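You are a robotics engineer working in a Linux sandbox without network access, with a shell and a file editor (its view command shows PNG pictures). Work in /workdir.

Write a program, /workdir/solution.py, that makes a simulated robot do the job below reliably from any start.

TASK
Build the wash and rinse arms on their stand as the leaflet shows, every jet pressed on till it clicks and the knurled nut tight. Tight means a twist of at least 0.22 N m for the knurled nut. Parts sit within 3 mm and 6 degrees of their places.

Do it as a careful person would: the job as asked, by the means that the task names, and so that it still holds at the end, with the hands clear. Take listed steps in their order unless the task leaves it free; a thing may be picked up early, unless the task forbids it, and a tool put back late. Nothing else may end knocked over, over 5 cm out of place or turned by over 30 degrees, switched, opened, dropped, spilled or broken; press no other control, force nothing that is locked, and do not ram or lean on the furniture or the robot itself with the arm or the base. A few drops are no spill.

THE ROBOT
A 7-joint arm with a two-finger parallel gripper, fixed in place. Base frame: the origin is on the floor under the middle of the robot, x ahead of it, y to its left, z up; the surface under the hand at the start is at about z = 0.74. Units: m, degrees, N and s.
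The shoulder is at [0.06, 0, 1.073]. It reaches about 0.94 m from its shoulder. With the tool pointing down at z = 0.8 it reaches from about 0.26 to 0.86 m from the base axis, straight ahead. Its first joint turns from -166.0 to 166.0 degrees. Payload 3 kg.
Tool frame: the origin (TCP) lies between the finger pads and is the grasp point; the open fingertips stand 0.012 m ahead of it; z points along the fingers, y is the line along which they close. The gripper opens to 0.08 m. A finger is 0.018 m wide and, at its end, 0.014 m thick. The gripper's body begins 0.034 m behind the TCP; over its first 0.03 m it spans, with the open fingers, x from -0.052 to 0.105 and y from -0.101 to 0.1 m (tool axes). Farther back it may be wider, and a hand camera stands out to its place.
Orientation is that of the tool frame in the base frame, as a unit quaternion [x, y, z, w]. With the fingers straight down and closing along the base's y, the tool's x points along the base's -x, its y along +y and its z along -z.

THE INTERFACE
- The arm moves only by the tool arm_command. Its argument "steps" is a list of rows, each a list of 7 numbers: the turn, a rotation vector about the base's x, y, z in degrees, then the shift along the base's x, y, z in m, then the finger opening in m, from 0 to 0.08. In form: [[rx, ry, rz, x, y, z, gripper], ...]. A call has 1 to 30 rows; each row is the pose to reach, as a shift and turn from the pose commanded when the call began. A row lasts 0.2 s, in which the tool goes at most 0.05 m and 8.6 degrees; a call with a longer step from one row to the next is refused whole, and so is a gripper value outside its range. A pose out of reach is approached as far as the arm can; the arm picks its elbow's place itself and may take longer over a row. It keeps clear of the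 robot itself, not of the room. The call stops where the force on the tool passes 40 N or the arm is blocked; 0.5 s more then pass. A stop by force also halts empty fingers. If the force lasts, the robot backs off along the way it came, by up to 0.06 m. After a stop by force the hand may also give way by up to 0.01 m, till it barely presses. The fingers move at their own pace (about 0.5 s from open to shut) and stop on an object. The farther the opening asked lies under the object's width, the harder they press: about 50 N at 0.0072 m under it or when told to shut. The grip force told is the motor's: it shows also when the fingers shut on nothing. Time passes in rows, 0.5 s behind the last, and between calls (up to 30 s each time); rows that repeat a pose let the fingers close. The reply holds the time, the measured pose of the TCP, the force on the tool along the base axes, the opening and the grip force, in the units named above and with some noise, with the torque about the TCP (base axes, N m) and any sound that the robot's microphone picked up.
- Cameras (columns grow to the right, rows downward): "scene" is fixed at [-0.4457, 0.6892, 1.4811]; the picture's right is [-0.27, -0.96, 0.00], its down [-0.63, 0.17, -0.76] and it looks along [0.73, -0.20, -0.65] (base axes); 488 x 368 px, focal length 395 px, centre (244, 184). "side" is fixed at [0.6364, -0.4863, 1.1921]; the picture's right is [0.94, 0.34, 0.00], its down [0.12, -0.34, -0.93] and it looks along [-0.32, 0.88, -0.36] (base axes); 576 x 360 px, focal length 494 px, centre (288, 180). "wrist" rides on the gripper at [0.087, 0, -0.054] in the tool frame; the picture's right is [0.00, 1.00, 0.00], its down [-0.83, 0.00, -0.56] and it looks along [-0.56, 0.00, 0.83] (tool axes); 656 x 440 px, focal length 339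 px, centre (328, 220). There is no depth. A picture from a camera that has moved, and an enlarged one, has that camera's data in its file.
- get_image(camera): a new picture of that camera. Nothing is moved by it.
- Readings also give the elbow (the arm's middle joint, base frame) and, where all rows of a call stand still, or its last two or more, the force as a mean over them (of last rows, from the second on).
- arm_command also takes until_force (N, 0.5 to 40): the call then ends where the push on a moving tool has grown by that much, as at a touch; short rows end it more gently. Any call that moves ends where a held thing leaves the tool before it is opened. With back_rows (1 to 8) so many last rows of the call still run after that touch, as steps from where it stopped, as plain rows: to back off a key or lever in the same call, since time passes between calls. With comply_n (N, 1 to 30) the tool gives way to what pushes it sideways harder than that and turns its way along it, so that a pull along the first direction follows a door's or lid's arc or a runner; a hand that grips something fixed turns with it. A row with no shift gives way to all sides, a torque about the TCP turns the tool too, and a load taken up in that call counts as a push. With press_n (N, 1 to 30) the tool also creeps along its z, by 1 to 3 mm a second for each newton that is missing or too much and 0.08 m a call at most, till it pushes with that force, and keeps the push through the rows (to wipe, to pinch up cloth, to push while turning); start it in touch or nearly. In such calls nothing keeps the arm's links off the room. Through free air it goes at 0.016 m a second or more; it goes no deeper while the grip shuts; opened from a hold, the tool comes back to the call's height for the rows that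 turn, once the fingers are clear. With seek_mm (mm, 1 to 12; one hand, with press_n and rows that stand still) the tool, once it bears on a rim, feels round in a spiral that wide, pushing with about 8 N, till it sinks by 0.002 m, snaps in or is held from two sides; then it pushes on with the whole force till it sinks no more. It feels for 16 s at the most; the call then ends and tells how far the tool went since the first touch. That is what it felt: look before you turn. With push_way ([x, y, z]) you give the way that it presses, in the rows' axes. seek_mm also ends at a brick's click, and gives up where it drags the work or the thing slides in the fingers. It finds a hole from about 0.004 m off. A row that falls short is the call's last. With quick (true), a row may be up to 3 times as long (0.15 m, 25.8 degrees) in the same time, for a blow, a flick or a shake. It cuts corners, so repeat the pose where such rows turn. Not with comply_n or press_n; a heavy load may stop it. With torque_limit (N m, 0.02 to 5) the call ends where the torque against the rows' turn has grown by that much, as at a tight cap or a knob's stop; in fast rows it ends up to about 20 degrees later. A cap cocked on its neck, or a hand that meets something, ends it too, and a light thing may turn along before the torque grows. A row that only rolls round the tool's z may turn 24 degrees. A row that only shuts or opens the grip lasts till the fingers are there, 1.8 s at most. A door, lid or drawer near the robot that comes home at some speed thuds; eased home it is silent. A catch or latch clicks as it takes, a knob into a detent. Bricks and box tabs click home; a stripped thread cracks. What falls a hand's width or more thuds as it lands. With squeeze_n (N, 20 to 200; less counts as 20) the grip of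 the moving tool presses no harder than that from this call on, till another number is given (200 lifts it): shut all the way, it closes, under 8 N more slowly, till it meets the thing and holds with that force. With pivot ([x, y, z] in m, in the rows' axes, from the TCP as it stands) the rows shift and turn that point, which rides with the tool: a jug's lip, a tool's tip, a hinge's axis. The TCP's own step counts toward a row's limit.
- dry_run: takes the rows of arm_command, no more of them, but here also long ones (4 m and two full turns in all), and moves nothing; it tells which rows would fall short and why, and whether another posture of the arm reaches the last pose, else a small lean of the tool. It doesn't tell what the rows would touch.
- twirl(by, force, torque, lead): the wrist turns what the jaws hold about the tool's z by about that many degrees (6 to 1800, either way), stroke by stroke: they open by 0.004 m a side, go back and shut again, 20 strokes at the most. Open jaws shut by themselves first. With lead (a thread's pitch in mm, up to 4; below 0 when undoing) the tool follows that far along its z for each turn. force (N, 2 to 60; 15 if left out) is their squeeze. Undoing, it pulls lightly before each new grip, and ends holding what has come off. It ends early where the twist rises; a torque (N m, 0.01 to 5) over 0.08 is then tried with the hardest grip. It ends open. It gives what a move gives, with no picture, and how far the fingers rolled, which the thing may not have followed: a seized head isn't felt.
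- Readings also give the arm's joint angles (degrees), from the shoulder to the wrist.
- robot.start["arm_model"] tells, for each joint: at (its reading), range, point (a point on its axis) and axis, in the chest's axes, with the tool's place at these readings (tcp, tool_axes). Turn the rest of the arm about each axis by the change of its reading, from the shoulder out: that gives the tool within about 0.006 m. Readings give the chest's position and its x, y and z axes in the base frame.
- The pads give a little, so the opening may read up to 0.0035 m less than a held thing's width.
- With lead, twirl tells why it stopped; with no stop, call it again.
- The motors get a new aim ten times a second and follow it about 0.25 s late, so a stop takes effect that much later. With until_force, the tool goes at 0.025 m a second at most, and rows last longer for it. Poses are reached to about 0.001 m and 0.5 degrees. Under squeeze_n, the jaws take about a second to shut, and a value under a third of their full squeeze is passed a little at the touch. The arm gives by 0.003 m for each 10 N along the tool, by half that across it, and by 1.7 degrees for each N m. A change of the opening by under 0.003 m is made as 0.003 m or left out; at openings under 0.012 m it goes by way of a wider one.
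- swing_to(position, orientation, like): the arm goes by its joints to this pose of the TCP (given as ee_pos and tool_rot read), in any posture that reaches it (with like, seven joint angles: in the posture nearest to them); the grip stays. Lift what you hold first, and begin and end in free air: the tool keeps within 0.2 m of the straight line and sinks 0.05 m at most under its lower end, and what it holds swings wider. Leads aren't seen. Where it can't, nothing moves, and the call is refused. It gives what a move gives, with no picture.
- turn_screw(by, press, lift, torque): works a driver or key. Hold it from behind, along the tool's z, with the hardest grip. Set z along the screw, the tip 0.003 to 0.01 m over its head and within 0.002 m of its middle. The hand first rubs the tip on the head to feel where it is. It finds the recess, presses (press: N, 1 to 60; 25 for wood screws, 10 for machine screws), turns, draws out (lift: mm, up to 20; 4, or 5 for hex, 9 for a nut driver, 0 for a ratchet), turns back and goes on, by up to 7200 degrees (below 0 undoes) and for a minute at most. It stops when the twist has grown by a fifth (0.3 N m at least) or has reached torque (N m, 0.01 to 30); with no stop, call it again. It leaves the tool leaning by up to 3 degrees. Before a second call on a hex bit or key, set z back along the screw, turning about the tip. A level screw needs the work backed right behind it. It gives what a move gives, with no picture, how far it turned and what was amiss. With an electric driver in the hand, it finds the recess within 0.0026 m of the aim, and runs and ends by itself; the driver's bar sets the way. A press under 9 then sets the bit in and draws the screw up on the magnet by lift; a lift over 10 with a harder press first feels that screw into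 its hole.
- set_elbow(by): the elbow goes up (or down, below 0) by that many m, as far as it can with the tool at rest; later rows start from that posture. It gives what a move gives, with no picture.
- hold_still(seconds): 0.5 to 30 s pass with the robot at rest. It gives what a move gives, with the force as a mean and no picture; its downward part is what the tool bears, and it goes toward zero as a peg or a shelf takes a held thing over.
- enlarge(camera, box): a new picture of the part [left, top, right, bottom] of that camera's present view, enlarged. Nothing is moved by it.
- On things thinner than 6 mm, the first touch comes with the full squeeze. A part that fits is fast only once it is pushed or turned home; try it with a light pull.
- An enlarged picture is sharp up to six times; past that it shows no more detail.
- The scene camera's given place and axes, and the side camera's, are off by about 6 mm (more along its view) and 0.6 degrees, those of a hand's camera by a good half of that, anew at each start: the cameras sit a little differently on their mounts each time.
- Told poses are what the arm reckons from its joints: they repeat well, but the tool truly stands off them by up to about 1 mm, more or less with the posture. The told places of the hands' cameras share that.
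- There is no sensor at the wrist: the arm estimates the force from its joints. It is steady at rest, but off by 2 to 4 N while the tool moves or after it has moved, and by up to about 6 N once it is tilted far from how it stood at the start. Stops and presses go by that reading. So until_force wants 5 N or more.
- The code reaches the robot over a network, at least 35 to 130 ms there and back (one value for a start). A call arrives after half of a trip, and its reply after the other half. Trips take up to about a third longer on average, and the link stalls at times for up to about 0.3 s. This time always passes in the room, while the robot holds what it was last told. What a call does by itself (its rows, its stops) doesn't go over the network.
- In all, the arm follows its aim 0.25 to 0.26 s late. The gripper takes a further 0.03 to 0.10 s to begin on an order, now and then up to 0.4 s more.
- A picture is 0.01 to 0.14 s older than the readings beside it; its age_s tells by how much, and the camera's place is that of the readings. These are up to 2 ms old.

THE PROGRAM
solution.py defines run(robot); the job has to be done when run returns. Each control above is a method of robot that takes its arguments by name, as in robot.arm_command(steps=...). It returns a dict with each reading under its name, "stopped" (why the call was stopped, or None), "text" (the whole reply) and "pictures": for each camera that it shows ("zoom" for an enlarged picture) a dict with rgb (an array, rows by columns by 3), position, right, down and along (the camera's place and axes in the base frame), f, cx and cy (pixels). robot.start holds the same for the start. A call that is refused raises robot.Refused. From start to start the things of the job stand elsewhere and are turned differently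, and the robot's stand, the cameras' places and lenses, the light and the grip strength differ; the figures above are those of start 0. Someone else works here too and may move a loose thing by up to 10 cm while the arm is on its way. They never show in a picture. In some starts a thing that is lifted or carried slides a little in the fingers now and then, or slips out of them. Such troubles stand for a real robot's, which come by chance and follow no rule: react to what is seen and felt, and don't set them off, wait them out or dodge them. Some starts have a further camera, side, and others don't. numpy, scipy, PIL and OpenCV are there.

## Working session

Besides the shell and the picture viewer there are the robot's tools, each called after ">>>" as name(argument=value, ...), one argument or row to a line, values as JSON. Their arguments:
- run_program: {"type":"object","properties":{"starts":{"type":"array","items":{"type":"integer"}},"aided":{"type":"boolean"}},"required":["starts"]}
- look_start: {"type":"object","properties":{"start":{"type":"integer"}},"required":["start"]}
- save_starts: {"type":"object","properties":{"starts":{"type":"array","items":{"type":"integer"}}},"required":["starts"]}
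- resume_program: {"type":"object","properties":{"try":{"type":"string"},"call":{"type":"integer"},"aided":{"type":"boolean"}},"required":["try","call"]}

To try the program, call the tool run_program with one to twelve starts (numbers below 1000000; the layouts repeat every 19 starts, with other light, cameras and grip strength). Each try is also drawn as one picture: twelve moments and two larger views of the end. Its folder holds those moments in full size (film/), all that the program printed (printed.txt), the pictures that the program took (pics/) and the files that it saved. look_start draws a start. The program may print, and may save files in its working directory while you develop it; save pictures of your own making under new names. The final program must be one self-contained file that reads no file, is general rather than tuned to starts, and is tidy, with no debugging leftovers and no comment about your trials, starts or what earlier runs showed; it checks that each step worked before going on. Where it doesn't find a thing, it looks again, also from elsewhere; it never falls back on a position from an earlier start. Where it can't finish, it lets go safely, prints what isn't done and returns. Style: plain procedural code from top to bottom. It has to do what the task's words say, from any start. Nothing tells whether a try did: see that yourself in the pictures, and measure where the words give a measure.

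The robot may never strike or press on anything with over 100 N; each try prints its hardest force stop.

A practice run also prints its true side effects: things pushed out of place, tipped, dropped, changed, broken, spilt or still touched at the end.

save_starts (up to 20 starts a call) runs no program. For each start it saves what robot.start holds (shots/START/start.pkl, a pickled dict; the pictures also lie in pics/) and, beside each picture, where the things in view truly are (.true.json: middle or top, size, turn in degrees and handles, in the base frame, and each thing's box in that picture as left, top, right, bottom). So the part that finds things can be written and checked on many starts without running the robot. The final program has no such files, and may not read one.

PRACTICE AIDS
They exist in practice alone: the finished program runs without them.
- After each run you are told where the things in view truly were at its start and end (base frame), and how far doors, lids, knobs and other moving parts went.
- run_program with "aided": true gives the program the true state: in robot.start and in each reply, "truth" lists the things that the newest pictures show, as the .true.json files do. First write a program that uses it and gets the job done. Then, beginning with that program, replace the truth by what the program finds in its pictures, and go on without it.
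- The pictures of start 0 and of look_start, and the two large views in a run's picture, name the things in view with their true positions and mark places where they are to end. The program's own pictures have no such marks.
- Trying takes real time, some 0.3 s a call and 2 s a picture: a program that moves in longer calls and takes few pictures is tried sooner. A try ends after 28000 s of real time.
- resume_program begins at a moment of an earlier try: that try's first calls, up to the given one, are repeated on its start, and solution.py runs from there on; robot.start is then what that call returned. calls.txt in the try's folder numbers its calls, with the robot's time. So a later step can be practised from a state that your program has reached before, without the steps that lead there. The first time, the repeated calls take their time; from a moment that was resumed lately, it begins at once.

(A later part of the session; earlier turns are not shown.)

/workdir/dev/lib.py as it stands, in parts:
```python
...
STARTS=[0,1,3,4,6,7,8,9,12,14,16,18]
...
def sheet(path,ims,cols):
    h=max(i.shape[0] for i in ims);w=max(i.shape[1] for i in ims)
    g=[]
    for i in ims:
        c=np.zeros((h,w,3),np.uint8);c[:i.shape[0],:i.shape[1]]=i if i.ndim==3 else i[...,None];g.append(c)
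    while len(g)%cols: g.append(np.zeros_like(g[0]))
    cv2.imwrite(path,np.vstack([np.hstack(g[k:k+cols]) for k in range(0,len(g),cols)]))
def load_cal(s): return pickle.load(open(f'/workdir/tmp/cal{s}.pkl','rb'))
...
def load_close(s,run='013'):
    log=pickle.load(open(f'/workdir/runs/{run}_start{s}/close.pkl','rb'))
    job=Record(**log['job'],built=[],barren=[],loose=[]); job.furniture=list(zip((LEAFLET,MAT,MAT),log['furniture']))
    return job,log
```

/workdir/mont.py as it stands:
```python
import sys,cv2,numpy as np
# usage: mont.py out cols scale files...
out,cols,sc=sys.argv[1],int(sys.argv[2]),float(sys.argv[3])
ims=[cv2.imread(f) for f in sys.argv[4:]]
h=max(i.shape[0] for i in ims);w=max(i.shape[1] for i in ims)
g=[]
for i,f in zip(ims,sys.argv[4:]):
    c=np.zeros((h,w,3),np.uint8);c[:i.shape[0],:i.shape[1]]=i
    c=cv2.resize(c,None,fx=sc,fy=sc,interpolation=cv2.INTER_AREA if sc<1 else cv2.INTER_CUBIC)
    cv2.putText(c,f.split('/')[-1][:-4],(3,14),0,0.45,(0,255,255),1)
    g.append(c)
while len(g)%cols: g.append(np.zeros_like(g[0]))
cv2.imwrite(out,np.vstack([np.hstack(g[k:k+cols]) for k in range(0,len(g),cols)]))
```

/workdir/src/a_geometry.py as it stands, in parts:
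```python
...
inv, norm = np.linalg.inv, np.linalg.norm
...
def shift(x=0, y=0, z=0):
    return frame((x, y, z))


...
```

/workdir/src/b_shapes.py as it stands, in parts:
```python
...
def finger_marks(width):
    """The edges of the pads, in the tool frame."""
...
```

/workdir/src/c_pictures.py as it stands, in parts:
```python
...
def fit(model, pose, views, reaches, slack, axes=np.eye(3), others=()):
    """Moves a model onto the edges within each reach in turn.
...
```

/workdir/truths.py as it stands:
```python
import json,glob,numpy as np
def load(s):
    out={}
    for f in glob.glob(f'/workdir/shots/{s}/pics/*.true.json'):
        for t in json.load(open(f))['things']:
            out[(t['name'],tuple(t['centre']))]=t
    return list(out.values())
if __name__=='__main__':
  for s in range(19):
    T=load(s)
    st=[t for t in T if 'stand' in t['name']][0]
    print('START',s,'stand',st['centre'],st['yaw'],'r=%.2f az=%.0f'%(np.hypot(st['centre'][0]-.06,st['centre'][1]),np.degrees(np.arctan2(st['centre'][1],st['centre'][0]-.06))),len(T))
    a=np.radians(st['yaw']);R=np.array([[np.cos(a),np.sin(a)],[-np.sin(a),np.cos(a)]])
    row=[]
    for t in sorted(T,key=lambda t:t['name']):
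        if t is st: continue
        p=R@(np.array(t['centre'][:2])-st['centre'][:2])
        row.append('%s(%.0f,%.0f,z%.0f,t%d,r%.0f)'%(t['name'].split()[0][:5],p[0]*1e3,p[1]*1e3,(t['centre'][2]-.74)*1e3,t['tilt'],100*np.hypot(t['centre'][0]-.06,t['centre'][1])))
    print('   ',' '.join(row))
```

View /workdir/tmp/a.png

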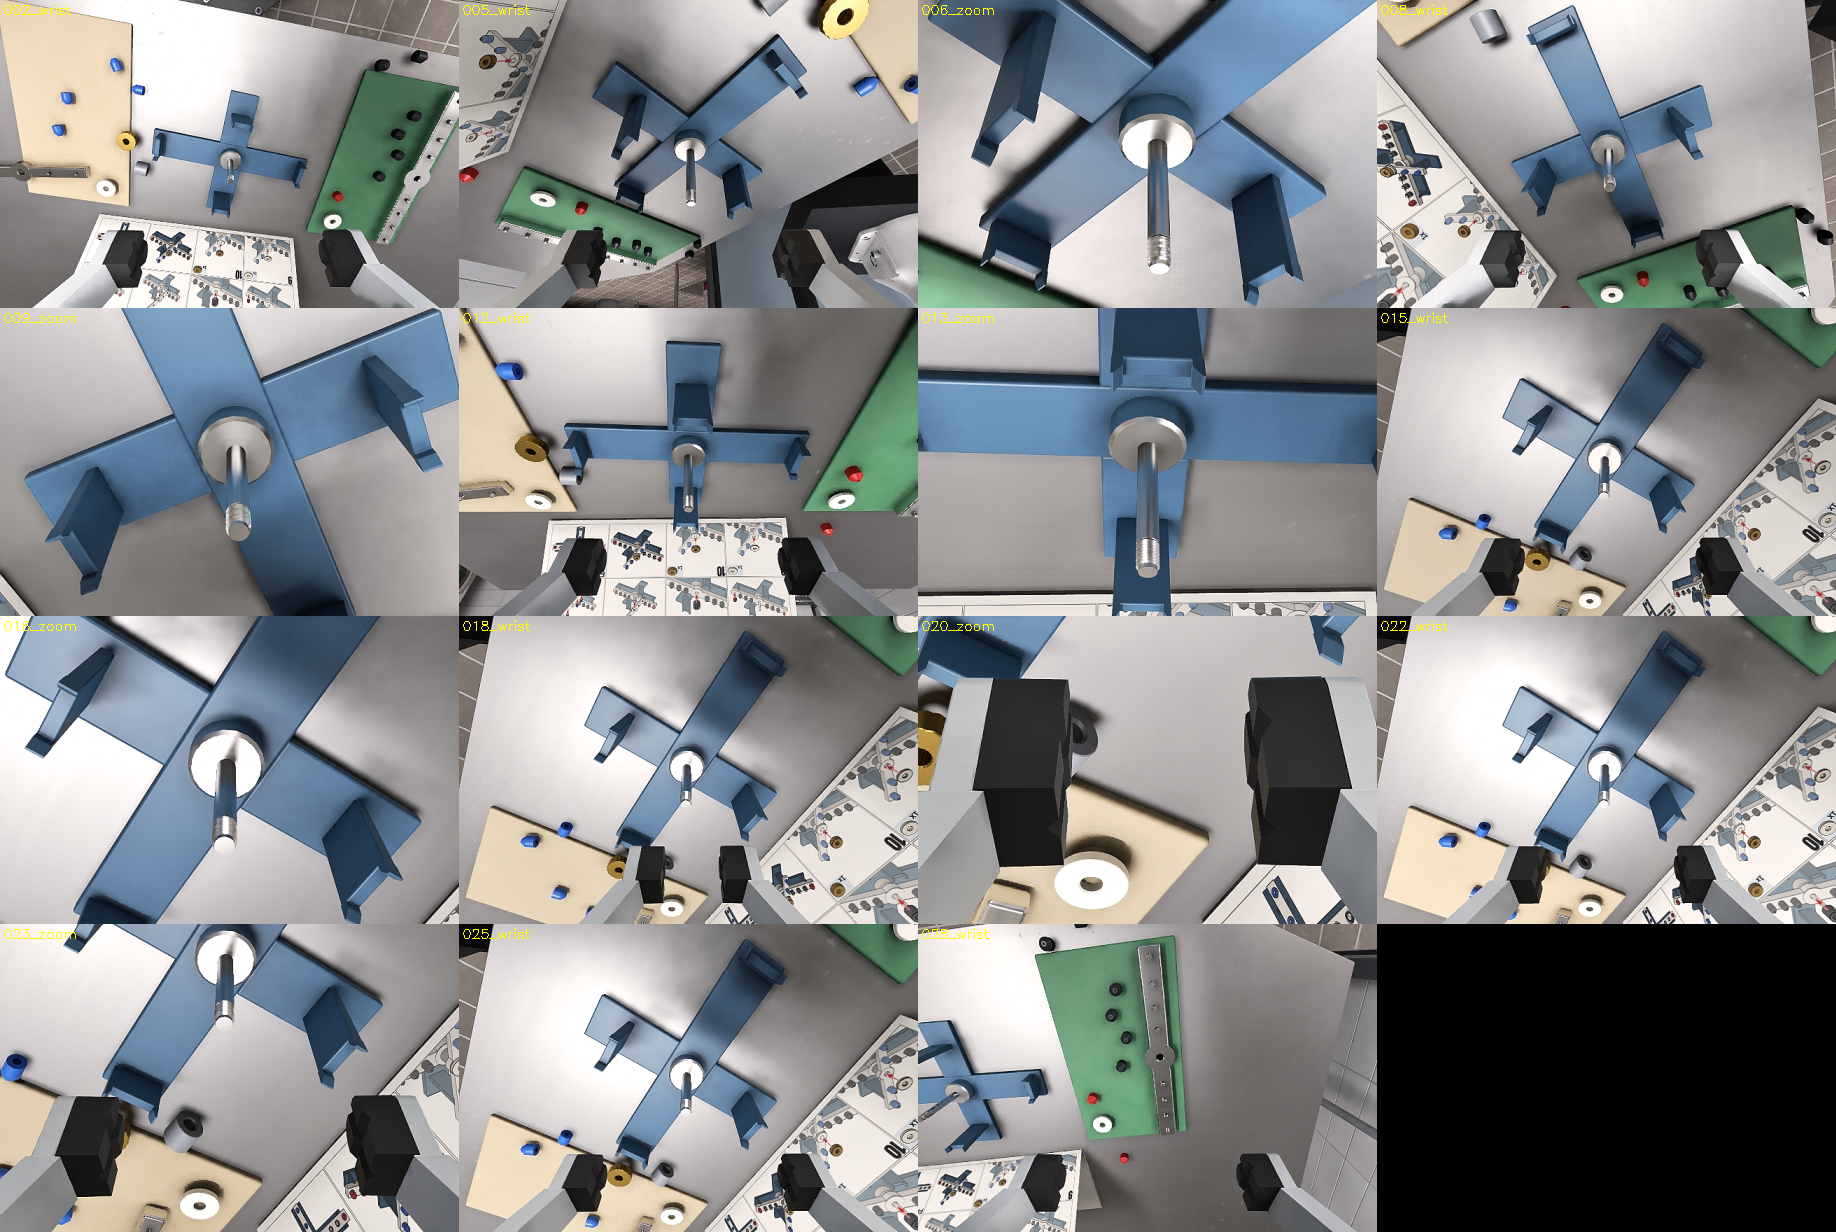

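```bash
cd /workdir/dev && cat > e5.py <<'EOF'
from lib import *
for s in STARTS:
    job,log=load_cal(s); out=[]
    for g in log['finger'][:2]:
        T=g[0].tool; F=[fit(finger_marks(g[0].width),T@shift(.5,.3,z),g,(1.5,1,.6),(1,1,2,.01,.01,.01),T[:3,:3]) for z in np.arange(-9,9.1,1.5)]
        d=np.array([(inv(T)@f.pose)[2,3] for f in F]); sc=np.array([f.score for f in F])
        out.append('best z %.2f sc %.2f rival %.2f'%(d[sc.argmax()],sc.max(),sc[abs(d)>1].max()))
    print(s,out)
ims=[]
for s in (0,4,11,16):
    job,log=load_close(s)
    for n,p,sc,L in log['parts']:
        if n=='nut': ims+=[g[1].rgb[:,108:548,::-1] for g in L]
        if n=='red jet' and s==11 and not all(L): ims+=[g[1].rgb[:,108:548,::-1] for g in L if g]
sheet('../tmp/a.png',[cv2.resize(i,None,fx=.85,fy=.85) for i in ims],5)
EOF
python3 e5.py
```

```text
0 ['best z 0.01 sc 0.90 rival 0.49', 'best z -0.00 sc 0.95 rival 0.41']
1 ['best z 0.22 sc 0.93 rival 0.45', 'best z -0.18 sc 0.93 rival 0.43']
3 ['best z -0.02 sc 0.92 rival 0.48', 'best z -0.03 sc 0.93 rival 0.41']
4 ['best z 0.01 sc 0.79 rival 0.48', 'best z -0.04 sc 0.90 rival 0.39']
6 ['best z -0.02 sc 0.84 rival 0.49', 'best z 0.01 sc 0.92 rival 0.40']
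7 ['best z -0.17 sc 0.94 rival 0.49', 'best z 0.17 sc 0.96 rival 0.45']
8 ['best z 0.05 sc 0.89 rival 0.50', 'best z -0.09 sc 0.93 rival 0.51']
9 ['best z -0.01 sc 0.95 rival 0.57', 'best z -0.00 sc 0.93 rival 0.44']
12 ['best z -0.07 sc 0.92 rival 0.46', 'best z 0.07 sc 0.91 rival 0.36']
14 ['best z 0.02 sc 0.95 rival 0.52', 'best z 0.00 sc 0.95 rival 0.41']
16 ['best z 0.06 sc 0.94 rival 0.47', 'best z -0.08 sc 0.95 rival 0.40']
18 ['best z -0.00 sc 0.91 rival 0.44', 'best z -0.01 sc 0.93 rival 0.38']
```

View /workdir/tmp/a.png

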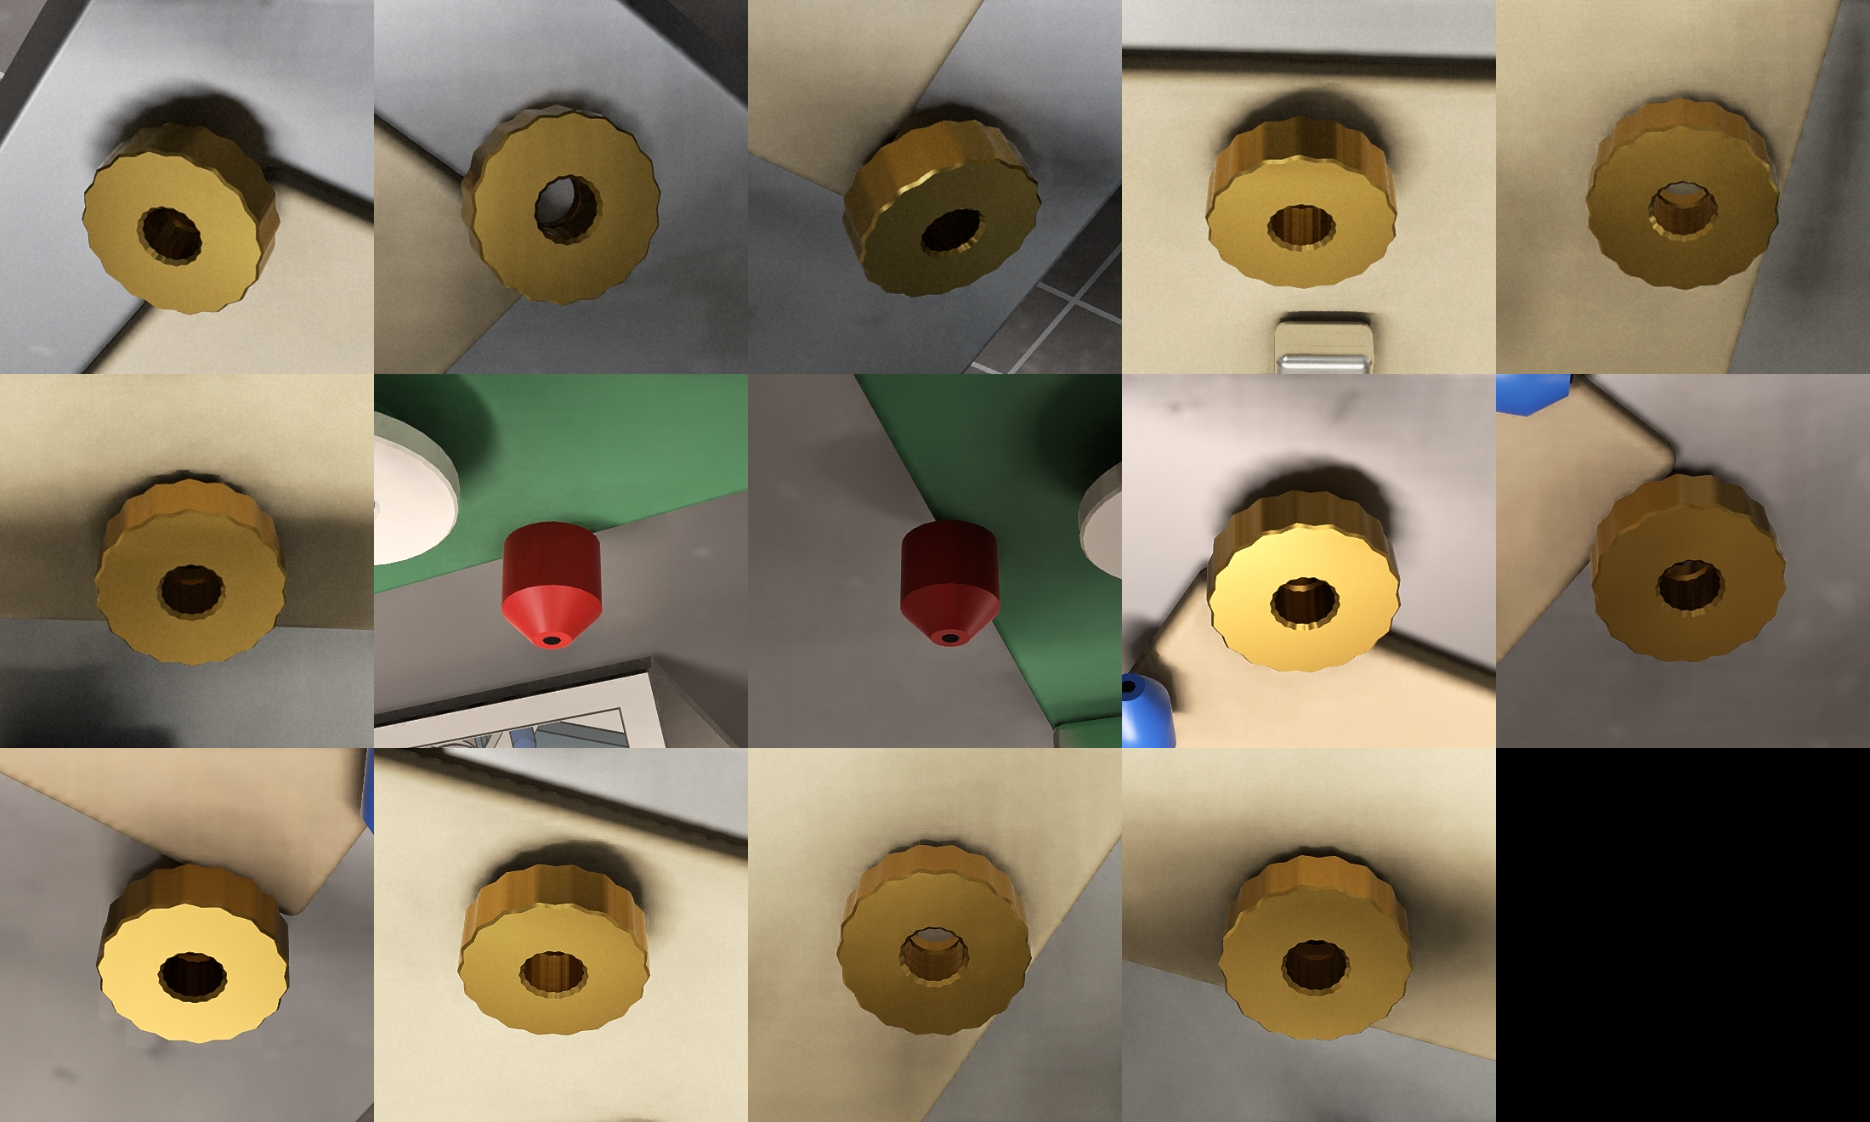

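```bash
cd /workdir; ls runs/011_start13/pics runs/010_start13/pics | grep png | tr '\n' ' '; cat runs/011_start13/printed.txt | cut -c1-200 | head -30; python3 mont.py tmp/a.png 4 0.7 $(ls runs/011_start13/pics/*zoom.png runs/010_start13/pics/*zoom.png | tail -12)
```

```text
379_zoom.png 381_wrist.png 382_zoom.png 383_side.png 384_zoom.png 387_wrist.png 388_zoom.png 389_side.png 390_zoom.png 393_wrist.png 394_zoom.png 395_side.png 396_zoom.png 399_wrist.png 400_zoom.png 401_side.png 402_zoom.png 405_wrist.png 406_zoom.png 407_side.png 408_zoom.png 411_wrist.png 412_zoom.png 413_side.png 414_zoom.png 478_wrist.png 479_zoom.png 480_side.png 481_zoom.png 488_wrist.png 489_zoom.png 490_side.png 491_zoom.png 497_wrist.png 498_zoom.png 499_side.png 500_zoom.png 507_wrist.png 508_zoom.png 509_side.png 510_zoom.png swing | [0.4677 0.3116 0.8899] err [ 0.7 -0.4 -0.1] [-0.2  0.1  0. ] F [-0.4, -1.2, 1.5] T [0.04, -0.12, 0.2] w 0.0 28.0 t 586.3 {}
go | [0.4674 0.3117 0.8296] err [ 0.4 -0.3 -0.4] [-0.2  0.1 -0.1] F [-0.1, 0.5, 1.5] T [0.01, -0.04, 0.23] w 0.0341 0.1 t 587.5 {}
go | [0.4666 0.3117 0.806 ] err [-0.4 -0.3  0. ] [-0.2  0.1 -0.1] F [0.2, 0.1, 0.9] T [0.06, -0.04, 0.1] w 0.0341 0.1 t 588.7 {}
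go | [0.4666 0.3117 0.806 ] err [-0.4 -0.3  0. ] [-0.2  0.1 -0.1] F [0.5, 0.2, 1.1] T [0.06, -0.02, 0.1] w 0.0167 33.4 t 590.1 {'mean force': [0.28, 0.13, 1.02]}
pull | [0.4674 0.3116 0.8073] err [ 0.4 -0.4  0.3] [-0.2  0.1 -0.1] F [-1.2, -0.1, 0.6] T [0.09, -0.01, 0.04] w 0.0167 33.5 t 591.0 {}
pull | [0.4673 0.3115 0.8084] err [ 0.3 -0.5  0.4] [-0.2  0.1 -0.1] F [-0.3, -0.2, 0.7] T [0.07, -0.12, 0.02] w 0.0167 34.0 t 592.0 {}
pull | [0.4673 0.3115 0.809 ] err [ 0.3 -0.5  0. ] [-0.2  0.1 -0.1] F [-0.1, 0.1, 0.9] T [0.11, -0.15, -0.06] w 0.0167 33.9 t 592.9 {}
pull | [0.4672 0.3115 0.8103] err [ 0.2 -0.5  0.3] [-0.2  0.1 -0.1] F [-0.1, 0.0, 1.3] T [0.11, -0.07, -0.04] w 0.0167 33.5 t 593.9 {}
go | [0.4672 0.3115 0.8062] err [ 0.2 -0.5  0.2] [-0.1 -0.1 -0.1] F [-0.2, 0.8, 2.3] T [-0.01, -0.13, 0.06] w 0.0167 33.7 t 595.1 {}
go | [0.4672 0.3114 0.8062] err [ 0.2 -0.6  0.2] [-0.2  0.1 -0.1] F [-0.1, 0.6, 1.8] T [-0.01, -0.11, 0.07] w 0.0337 0.0 t 596.4 {'mean force': [-0.27, 0.53, 1.77]}
go | [0.4668 0.3114 0.8898] err [-0.2 -0.6 -0.2] [-0.1 -0.1 -0.1] F [-0.4, -1.0, 0.5] T [0.16, 0.0, 0.14] w 0.0337 0.0 t 597.4 {}
swing | [0.4401 0.334  0.8904] err [0.1 0.  0.4] [-0.1 -0.1 -0.1] F [-0.3, 0.0, 1.0] T [0.17, -0.09, 0.08] w 0.0337 0.0 t 598.2 {}
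go | [0.4398 0.3333 0.8303] err [-0.2 -0.7  0.3] [-0.2  0.1 -0.1] F [0.4, -1.1, 2.0] T [0.22, 0.11, 0.15] w 0.0337 0.1 t 599.3 {}
go | [0.4396 0.334  0.8063] err [-0.4  0.   0.3] [-0.1 -0.1 -0.1] F [0.6, -0.6, 1.5] T [0.07, 0.02, 0.24] w 0.0337 0.2 t 600.5 {}
go | [0.4396 0.334  0.8063] err [-0.4  0.   0.3] [-0.2  0.1 -0.1] F [0.5, -0.6, 1.8] T [0.11, 0.05, 0.2] w 0.0165 35.4 t 601.9 {'mean force': [0.58, -0.68, 1.67]}
pull | [0.4396 0.334  0.8064] err [-0.4  0.  -0.6] [-0.2  0.1 -0.1] F [1.1, -0.1, -1.1] T [0.09, 0.06, 0.22] w 0.0165 35.8 t 602.8 {}
pull | [0.4396 0.334  0.8064] err [-0.4  0.  -1.6] [-0.2  0.1 -0.1] F [1.2, -0.1, -4.1] T [0.13, 0.04, 0.21] w 0.0165 36.2 t 603.8 {}
pull | [0.4396 0.3339 0.8064] err [-0.4 -0.1 -2.6] [-0.2  0.1 -0.1] F [1.3, -0.2, -7.2] T [0.1, 0.06, 0.21] w 0.0165 35.7 t 604.7 {}
pull | [0.4396 0.3339 0.8065] err [-0.4 -0.1 -3.5] [-0.2  0.1 -0.1] F [1.2, -0.1, -10.4] T [0.12, 0.06, 0.21] w 0.0165 36.2 t 605.7 {}
go | [0.4396 0.334  0.8064] err [-0.4  0.   0.4] [-0.2  0.1 -0.1] F [-1.6, -2.5, 1.7] T [0.08, 0.1, 0.21] w 0.0165 36.0 t 606.9 {}
go | [0.4396 0.334  0.8065] err [-0.4  0.   0.5] [-0.1 -0.1 -0.1] F [0.3, -0.3, 1.0] T [0.15, 0.1, 0.04] w 0.0343 0.1 t 608.2 {'mean force': [-0.12, -0.89, 0.32]}
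go | [0.4403 0.3332 0.8904] err [ 0.3 -0.8  0.4] [-0.1 -0.1 -0.1] F [0.0, 0.0, 0.9] T [0.02, 0.08, 0.05] w 0.0343 0.0 t 609.2 {}
```

View /workdir/tmp/a.png

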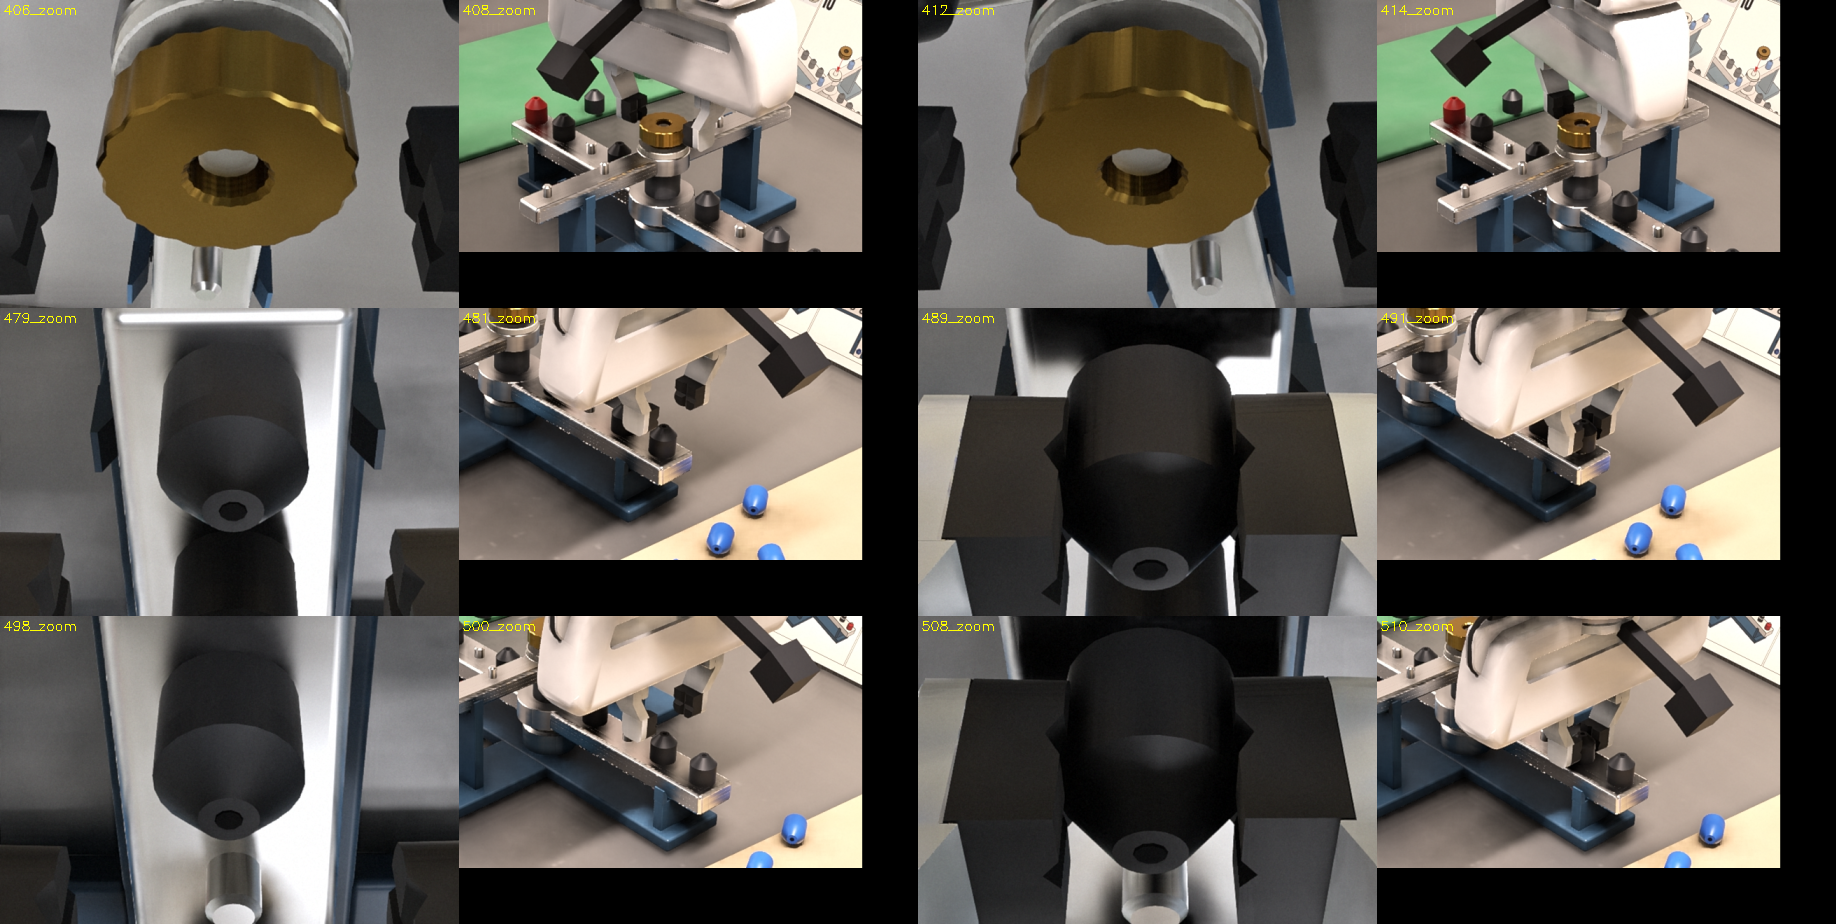

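```bash
cd /workdir; python3 - <<'EOF'
import cv2,numpy as np,glob
ims=[]
for f in ('384','390','414'):
    i=cv2.imread(glob.glob(f'runs/01[01]_start13/pics/{f}_zoom.png')[0]); ims.append(cv2.resize(i[110:270,210:370],None,fx=3.5,fy=3.5,interpolation=cv2.INTER_CUBIC))
cv2.imwrite('tmp/a.png',np.hstack(ims))
EOF
```

```text
(no output)
```

View /workdir/tmp/a.png

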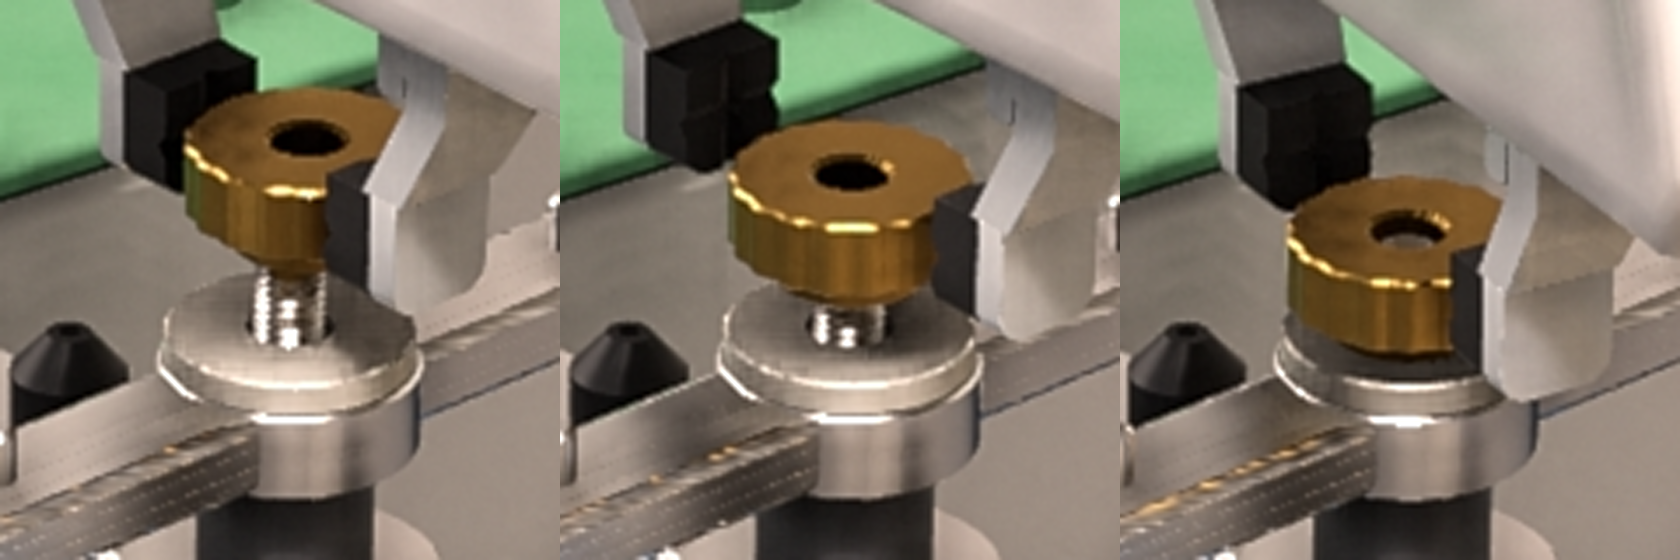

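```bash
cd /workdir && ls -la . src dev && wc -l src/*.py && cat src/a_geometry.py src/b_shapes.py
```

```text
.:
total 92
drwxr-xr-x  9 agent agent  4096 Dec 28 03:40 .
drwxr-xr-x 22 root  root   4096 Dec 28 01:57 ..
drwxr-xr-x  2 agent agent  4096 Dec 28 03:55 dev
-rw-r--r--  1 agent agent   645 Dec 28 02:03 mont.py
-rw-r--r--  1 agent agent   691 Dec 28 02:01 montage.py
drwxr-xr-x  2 agent agent  4096 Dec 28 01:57 pics
drwxr-xr-x 31 agent agent  4096 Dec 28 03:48 runs
drwxr-xr-x 21 agent agent  4096 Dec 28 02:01 shots
-rw-r--r--  1 agent agent 44278 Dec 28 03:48 solution.py
drwxr-xr-x  2 agent agent  4096 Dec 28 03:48 src
drwxr-xr-x  3 agent agent  4096 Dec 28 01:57 start0
drwxr-xr-x  2 agent agent  4096 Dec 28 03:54 tmp
-rw-r--r--  1 agent agent   980 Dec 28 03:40 truths.py

dev:
total 188
drwxr-xr-x 2 agent agent 4096 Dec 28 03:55 .
drwxr-xr-x 9 agent agent 4096 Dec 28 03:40 ..
-rw-r--r-- 1 agent agent 1952 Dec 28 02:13 ba_sift.py
-rw-r--r-- 1 agent agent  941 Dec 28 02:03 base0.py
-rw-r--r-- 1 agent agent 2614 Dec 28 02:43 base1.py
-rw-r--r-- 1 agent agent  418 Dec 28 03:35 c1.py
-rw-r--r-- 1 agent agent 2446 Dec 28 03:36 c2.py
-rw-r--r-- 1 agent agent  304 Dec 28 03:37 c3.py
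-rw-r--r-- 1 agent agent  454 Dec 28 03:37 c4.py
-rw-r--r-- 1 agent agent  569 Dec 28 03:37 c5.py
-rw-r--r-- 1 agent agent 1586 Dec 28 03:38 c6.py
-rw-r--r-- 1 agent agent 2318 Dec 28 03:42 d1.py
-rw-r--r-- 1 agent agent 1494 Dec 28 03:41 d2.py
-rw-r--r-- 1 agent agent  309 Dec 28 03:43 d3.py
-rw-r--r-- 1 agent agent 1067 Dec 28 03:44 d4.py
-rw-r--r-- 1 agent agent 2675 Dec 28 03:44 d5.py
-rw-r--r-- 1 agent agent 1933 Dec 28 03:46 d6.py
-rw-r--r-- 1 agent agent 2167 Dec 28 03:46 d7.py
-rw-r--r-- 1 agent agent  476 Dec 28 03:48 d8.py
-rw-r--r-- 1 agent agent  444 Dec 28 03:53 e1.py
-rw-r--r-- 1 agent agent  392 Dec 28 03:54 e2.py
-rw-r--r-- 1 agent agent 2007 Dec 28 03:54 e3.py
-rw-r--r-- 1 agent agent  464 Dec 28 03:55 e4.py
-rw-r--r-- 1 agent agent  771 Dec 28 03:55 e5.py
-rw-r--r-- 1 agent agent 3684 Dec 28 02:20 eng.py
-rw-r--r-- 1 agent agent 1786 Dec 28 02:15 fit2.py
-rw-r--r-- 1 agent agent 2320 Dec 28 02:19 fit3.py
-rw-r--r-- 1 agent agent 1791 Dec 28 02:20 fit4.py
-rw-r--r-- 1 agent agent 1827 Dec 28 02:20 fit5.py
-rw-r--r-- 1 agent agent 1879 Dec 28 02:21 fit5b.py
-rw-r--r-- 1 agent agent 2643 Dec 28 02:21 fit6.py
-rw-r--r-- 1 agent agent 2330 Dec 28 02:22 fit7.py
-rw-r--r-- 1 agent agent 4058 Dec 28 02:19 fitdims.py
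-rw-r--r-- 1 agent agent 2650 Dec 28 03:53 lib.py
-rw-r--r-- 1 agent agent 1790 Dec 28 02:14 t1.py
-rw-r--r-- 1 agent agent 1680 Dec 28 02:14 util.py
-rw-r--r-- 1 agent agent  470 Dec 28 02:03 x1.py
-rw-r--r-- 1 agent agent  998 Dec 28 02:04 x2.py
-rw-r--r-- 1 agent agent 1237 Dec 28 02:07 x3.py
-rw-r--r-- 1 agent agent 1427 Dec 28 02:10 x4.py
-rw-r--r-- 1 agent agent 1800 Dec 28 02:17 x5.py
-rw-r--r-- 1 agent agent 2741 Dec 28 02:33 x6.py
-rw-r--r-- 1 agent agent 3989 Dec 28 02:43 x7.py
-rw-r--r-- 1 agent agent 1098 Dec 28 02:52 x8.py
-rw-r--r-- 1 agent agent  625 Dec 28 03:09 x9.py
-rw-r--r-- 1 agent agent 1615 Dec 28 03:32 y1.py
-rw-r--r-- 1 agent agent 1858 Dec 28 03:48 y2.py

src:
total 64
drwxr-xr-x 2 agent agent  4096 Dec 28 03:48 .
drwxr-xr-x 9 agent agent  4096 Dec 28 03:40 ..
-rw-r--r-- 1 agent agent  2526 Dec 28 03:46 a_geometry.py
-rw-r--r-- 1 agent agent  5610 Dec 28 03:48 b_shapes.py
-rw-r--r-- 1 agent agent 13081 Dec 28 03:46 c_pictures.py
-rw-r--r-- 1 agent agent  9383 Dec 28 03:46 d_arm.py
-rw-r--r-- 1 agent agent  4014 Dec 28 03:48 e_scene.py
-rw-r--r-- 1 agent agent  6936 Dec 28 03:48 f_parts.py
-rw-r--r-- 1 agent agent   870 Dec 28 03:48 y_main.py
   92 src/a_geometry.py
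  106 src/b_shapes.py
  262 src/c_pictures.py
  205 src/d_arm.py
   81 src/e_scene.py
  139 src/f_parts.py
   15 src/y_main.py
  900 total
"""Builds the wash and rinse arms on their stand, in the order of the leaflet.

Lengths are millimetres and angles degrees. A pose is a 4 x 4 matrix in the robot's base frame.
Things are found by matching models of them to the edges in the wrist camera's pictures.
"""
import cv2
import numpy as np
from scipy.optimize import least_squares
from scipy.spatial import ConvexHull
from scipy.spatial.transform import Rotation

inv, norm = np.linalg.inv, np.linalg.norm


class Record:
    """A bag of named values."""

    def __init__(self, **values):
        vars(self).update(values)


class Setback(Exception):
    """An attempt went wrong in a way that a new attempt may mend."""


# ---------------------------------------------------------------- poses

def frame(position=(0, 0, 0), rotation=np.eye(3)):
    pose = np.eye(4)
    pose[:3, :3], pose[:3, 3] = rotation, position
    return pose


def shift(x=0, y=0, z=0):
    return frame((x, y, z))


def spin(axis, angle):
    return frame(rotation=turn(angle * np.eye(3)["xyz".index(axis)]))


def turn(vector):
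    return cv2.Rodrigues(np.radians(np.array(vector, float)))[0]


def carry(pose, points):
    return np.asarray(points) @ pose[:3, :3].T + pose[:3, 3]


def unit(vectors):
    return vectors / np.maximum(norm(vectors, axis=-1, keepdims=True), 1e-12)


def nudge(pose, change):
    """The pose shifted by change[:3] and turned about its own origin by change[3:]."""
    return frame(pose[:3, 3] + change[:3], turn(change[3:]) @ pose[:3, :3])


def difference(pose, other):
    """The change that nudges the other pose onto this one."""
    rotation = Rotation.from_matrix(pose[:3, :3] @ other[:3, :3].T)
    return np.r_[pose[:3, 3] - other[:3, 3], rotation.as_rotvec(degrees=True)]


def heading(vector):
    return np.degrees(np.arctan2(vector[1], vector[0]))


def lean(pose):
    """How far a part's axis is off the vertical."""
    return np.degrees(np.arccos(np.clip(pose[2, 2], -1, 1)))


def level(pose):
    return frame(pose[:3, 3]) @ spin("z", heading(pose[:3, 0]))


def wrap(angle):
    return (angle + 180) % 360 - 180


def pointing(position, yaw, tilt=0, roll=0):
    """A tool pose with the camera towards yaw. A positive tilt raises the camera's side."""
    return frame(position) @ spin("z", yaw) @ spin("y", -tilt) @ spin("x", 180 + roll)


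def attitude(tool):
    """The yaw, tilt and roll of a tool pose."""
    upright = Rotation.from_matrix(tool[:3, :3] * [1, -1, -1])
    return upright.as_euler("ZYX", degrees=True) * [1, -1, 1]


# ---------------------------------------------------------------- models

def ring(radius, z, x=0, corners=32):
    angles = np.arange(corners) * 2 * np.pi / corners
    return np.c_[x + radius * np.cos(angles), radius * np.sin(angles), np.full(corners, z)]


def lathe(profile, x=0, corners=32):
    return np.vstack([ring(radius, z, x, corners) for radius, z in profile])


def grid(xs, ys, zs):
    return np.array([[x, y, z] for x in xs for y in ys for z in zs], float)


def faces(points):
    return np.unique(ConvexHull(points).equations.round(5), axis=0)


def shape(solids, lines=(), floor=-np.inf, **facts):
    """Convex solids, and closed lines that show from above (1), from below (-1) or always (0).

    Outlines under the floor are not looked for.
    """
    return Record(solids=solids, faces=[faces(solid) for solid in solids],
                           lines=list(lines), floor=floor, **facts)


def stand_shape():
    solids = [grid((-144.5, 144.5), (-24.65, 24.65), (-12, 12)),
              grid((-24.65, 24.65), (-119.6, 119.6), (-12, 12)),
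              lathe([(19.9, 12), (19.9, 28.6), (18.5, 30)]),
              lathe([(4.95, 30), (4.95, 101.6)]), lathe([(4, 101.6), (4, 104)])]
    for end in (1, -1):
        low, tall = end * np.array([127.05, 134.3]), end * np.array([76.13, 83.85])
        solids += [grid(low, (-20.85, 20.85), (12, 34.7)), grid((-15.6, 15.6), tall, (12, 72.9))]
        for side in (1, -1):
            solids.append(np.array([[x, side * y, z] for x in low for y, z in
                                    ((17, 34.7), (17, 39.75), (20.95, 44.6), (20.95, 34.7))]))
            solids.append(np.array([[side * x, y, z] for y in tall for x, z in
                                    ((12, 72.9), (12, 77.9), (16.1, 82.6), (16.1, 72.9))]))
    return shape(solids, floor=11.9)


def finger_marks(width):
    """The edges of the pads, in the tool frame."""
    lines = []
    for side in (1, -1):
        for ends in ([(8.7, 9.43, -5), (8.7, 9.43, 10)], [(8.5, 2, 10.15), (8.5, 8, 10.15)],
                     [(-7, 8.01, -5.65), (7, 8.01, -5.65)]):
            lines.append(((np.array(ends) + [0, width / 2, 0]) * [1, side, 1], 0))
    return shape([], lines)


def round_shape(name, profile, rings, rests, **facts):
    """A turned part, with its origin in its middle. It can lie at the leans named as rests."""
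    return shape([lathe(profile)], [(ring(radius, z), side) for radius, z, side in rings], name=name,
                 radius=profile[0][0], half=profile[-1][1], rests=rests, **facts)


def jet_shape(colour, radius, socket):
    rings = [(radius, 3.5, 0), (radius, -9.5, -1), (socket, -9.5, -1), (3.4, 9.5, 1), (1.55, 9.5, 1)]
    return round_shape(colour + " jet", [(radius, -9.5), (radius, 3.5), (3.4, 9.5)], rings,
                       (0, 90, 131, 180), tint=TINTS[colour], family="jet", flank=(-9.5, 3.5))


def collar_shape(name, colour, radius, half, bore, rests):
    rings = [(r, side * half, side) for r in (radius, bore) for side in (1, -1)]
    return round_shape(name, [(radius, -half), (radius, half)], rings, rests,
                       tint=TINTS[colour], family="collar", flank=(-half, half))


def arm_shape(name, length, radius, half, hub, nipples, nipple_radius):
    solids = [grid((-length, length), (-radius, radius), (-half, half)), lathe([(hub, -half), (hub, half)])]
    stub = [(nipple_radius, half), (nipple_radius, half + 7.1), (nipple_radius - 0.9, half + 8)]
    solids += [lathe(stub, end * x, 16) for x in nipples for end in (1, -1)]
    neck = np.degrees(np.arcsin(radius / hub))
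    arc = np.radians(np.linspace(neck, 180 - neck, 9))
    side = np.vstack([[length, radius], hub * np.c_[np.cos(arc), np.sin(arc)], [-length, radius]])
    rim = np.c_[np.vstack([side, -side]), np.full(2 * len(side), half)]
    return shape(solids, [(rim, 1), (ring(7, half), 1)], floor=0, name=name, family="arm",
                 radius=radius, half=half, hub=hub, length=length, flank=(-half, half))


# Brightness, red less green and blue less green, as logarithms against the table; then their spread.
TINTS = {"red": ((-0.9, 1.0, -0.05), (0.6, 0.35, 0.3)), "blue": ((-0.35, -0.45, 0.55), (0.6, 0.25, 0.2)),
         "brass": ((-0.1, 0.2, -0.75), (0.7, 0.18, 0.28)), "black": ((-1.4, -0.05, 0), (0.5, 0.25, 0.2)),
         "white": ((0.7, 0, -0.03), (0.25, 0.12, 0.12)), "grey": ((-0.45, 0, 0.03), (0.55, 0.12, 0.12))}

STAND = stand_shape()
MAT = shape([grid((-99.3, 99.3), (-169.2, 169.2), (-12, 8))], floor=7.9)
LEAFLET = shape([carry(shift(z=5.5) @ spin("x", -29.6), grid((-210.5, 210.5), (0, 3), (0, 297)))])
WASHER = collar_shape("washer", "white", 18, 2.5, 6.5, (0,))
BUSH = collar_shape("bush", "grey", 13, 11, 6.5, (0, 90))
NUT = collar_shape("nut", "brass", 17, 6, 6, (0,))
BLACK_JET, RED_JET, BLUE_JET = jet_shape("black", 9, 5), jet_shape("red", 9, 5), jet_shape("blue", 8, 4)
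LONG_ARM = arm_shape("long arm", 160.2, 14.7, 8, 23.9, (47, 80, 113, 148), 4)
SHORT_ARM = arm_shape("short arm", 119.7, 9.8, 6.5, 18.85, (55, 105), 3)

# The leaflet's steps: each part, the arm that carries it (None for the stand) and its place on that.
STEPS = ([(WASHER, None, shift(z=32.5)), (LONG_ARM, None, shift(z=43))]
         + [(BLACK_JET, LONG_ARM, shift(x, 0, 17.5)) for x in (47, 80, 113, -47, -80, -113)]
         + [(RED_JET, LONG_ARM, shift(x, 0, 17.5)) for x in (148, -148)]
         + [(BUSH, None, shift(z=62)), (SHORT_ARM, None, shift(z=79.5) @ spin("z", 90))]
         + [(BLUE_JET, SHORT_ARM, shift(x, 0, 16)) for x in (55, 105, -55, -105)]
         + [(WASHER, None, shift(z=88.5)), (NUT, None, shift(z=97))])
```

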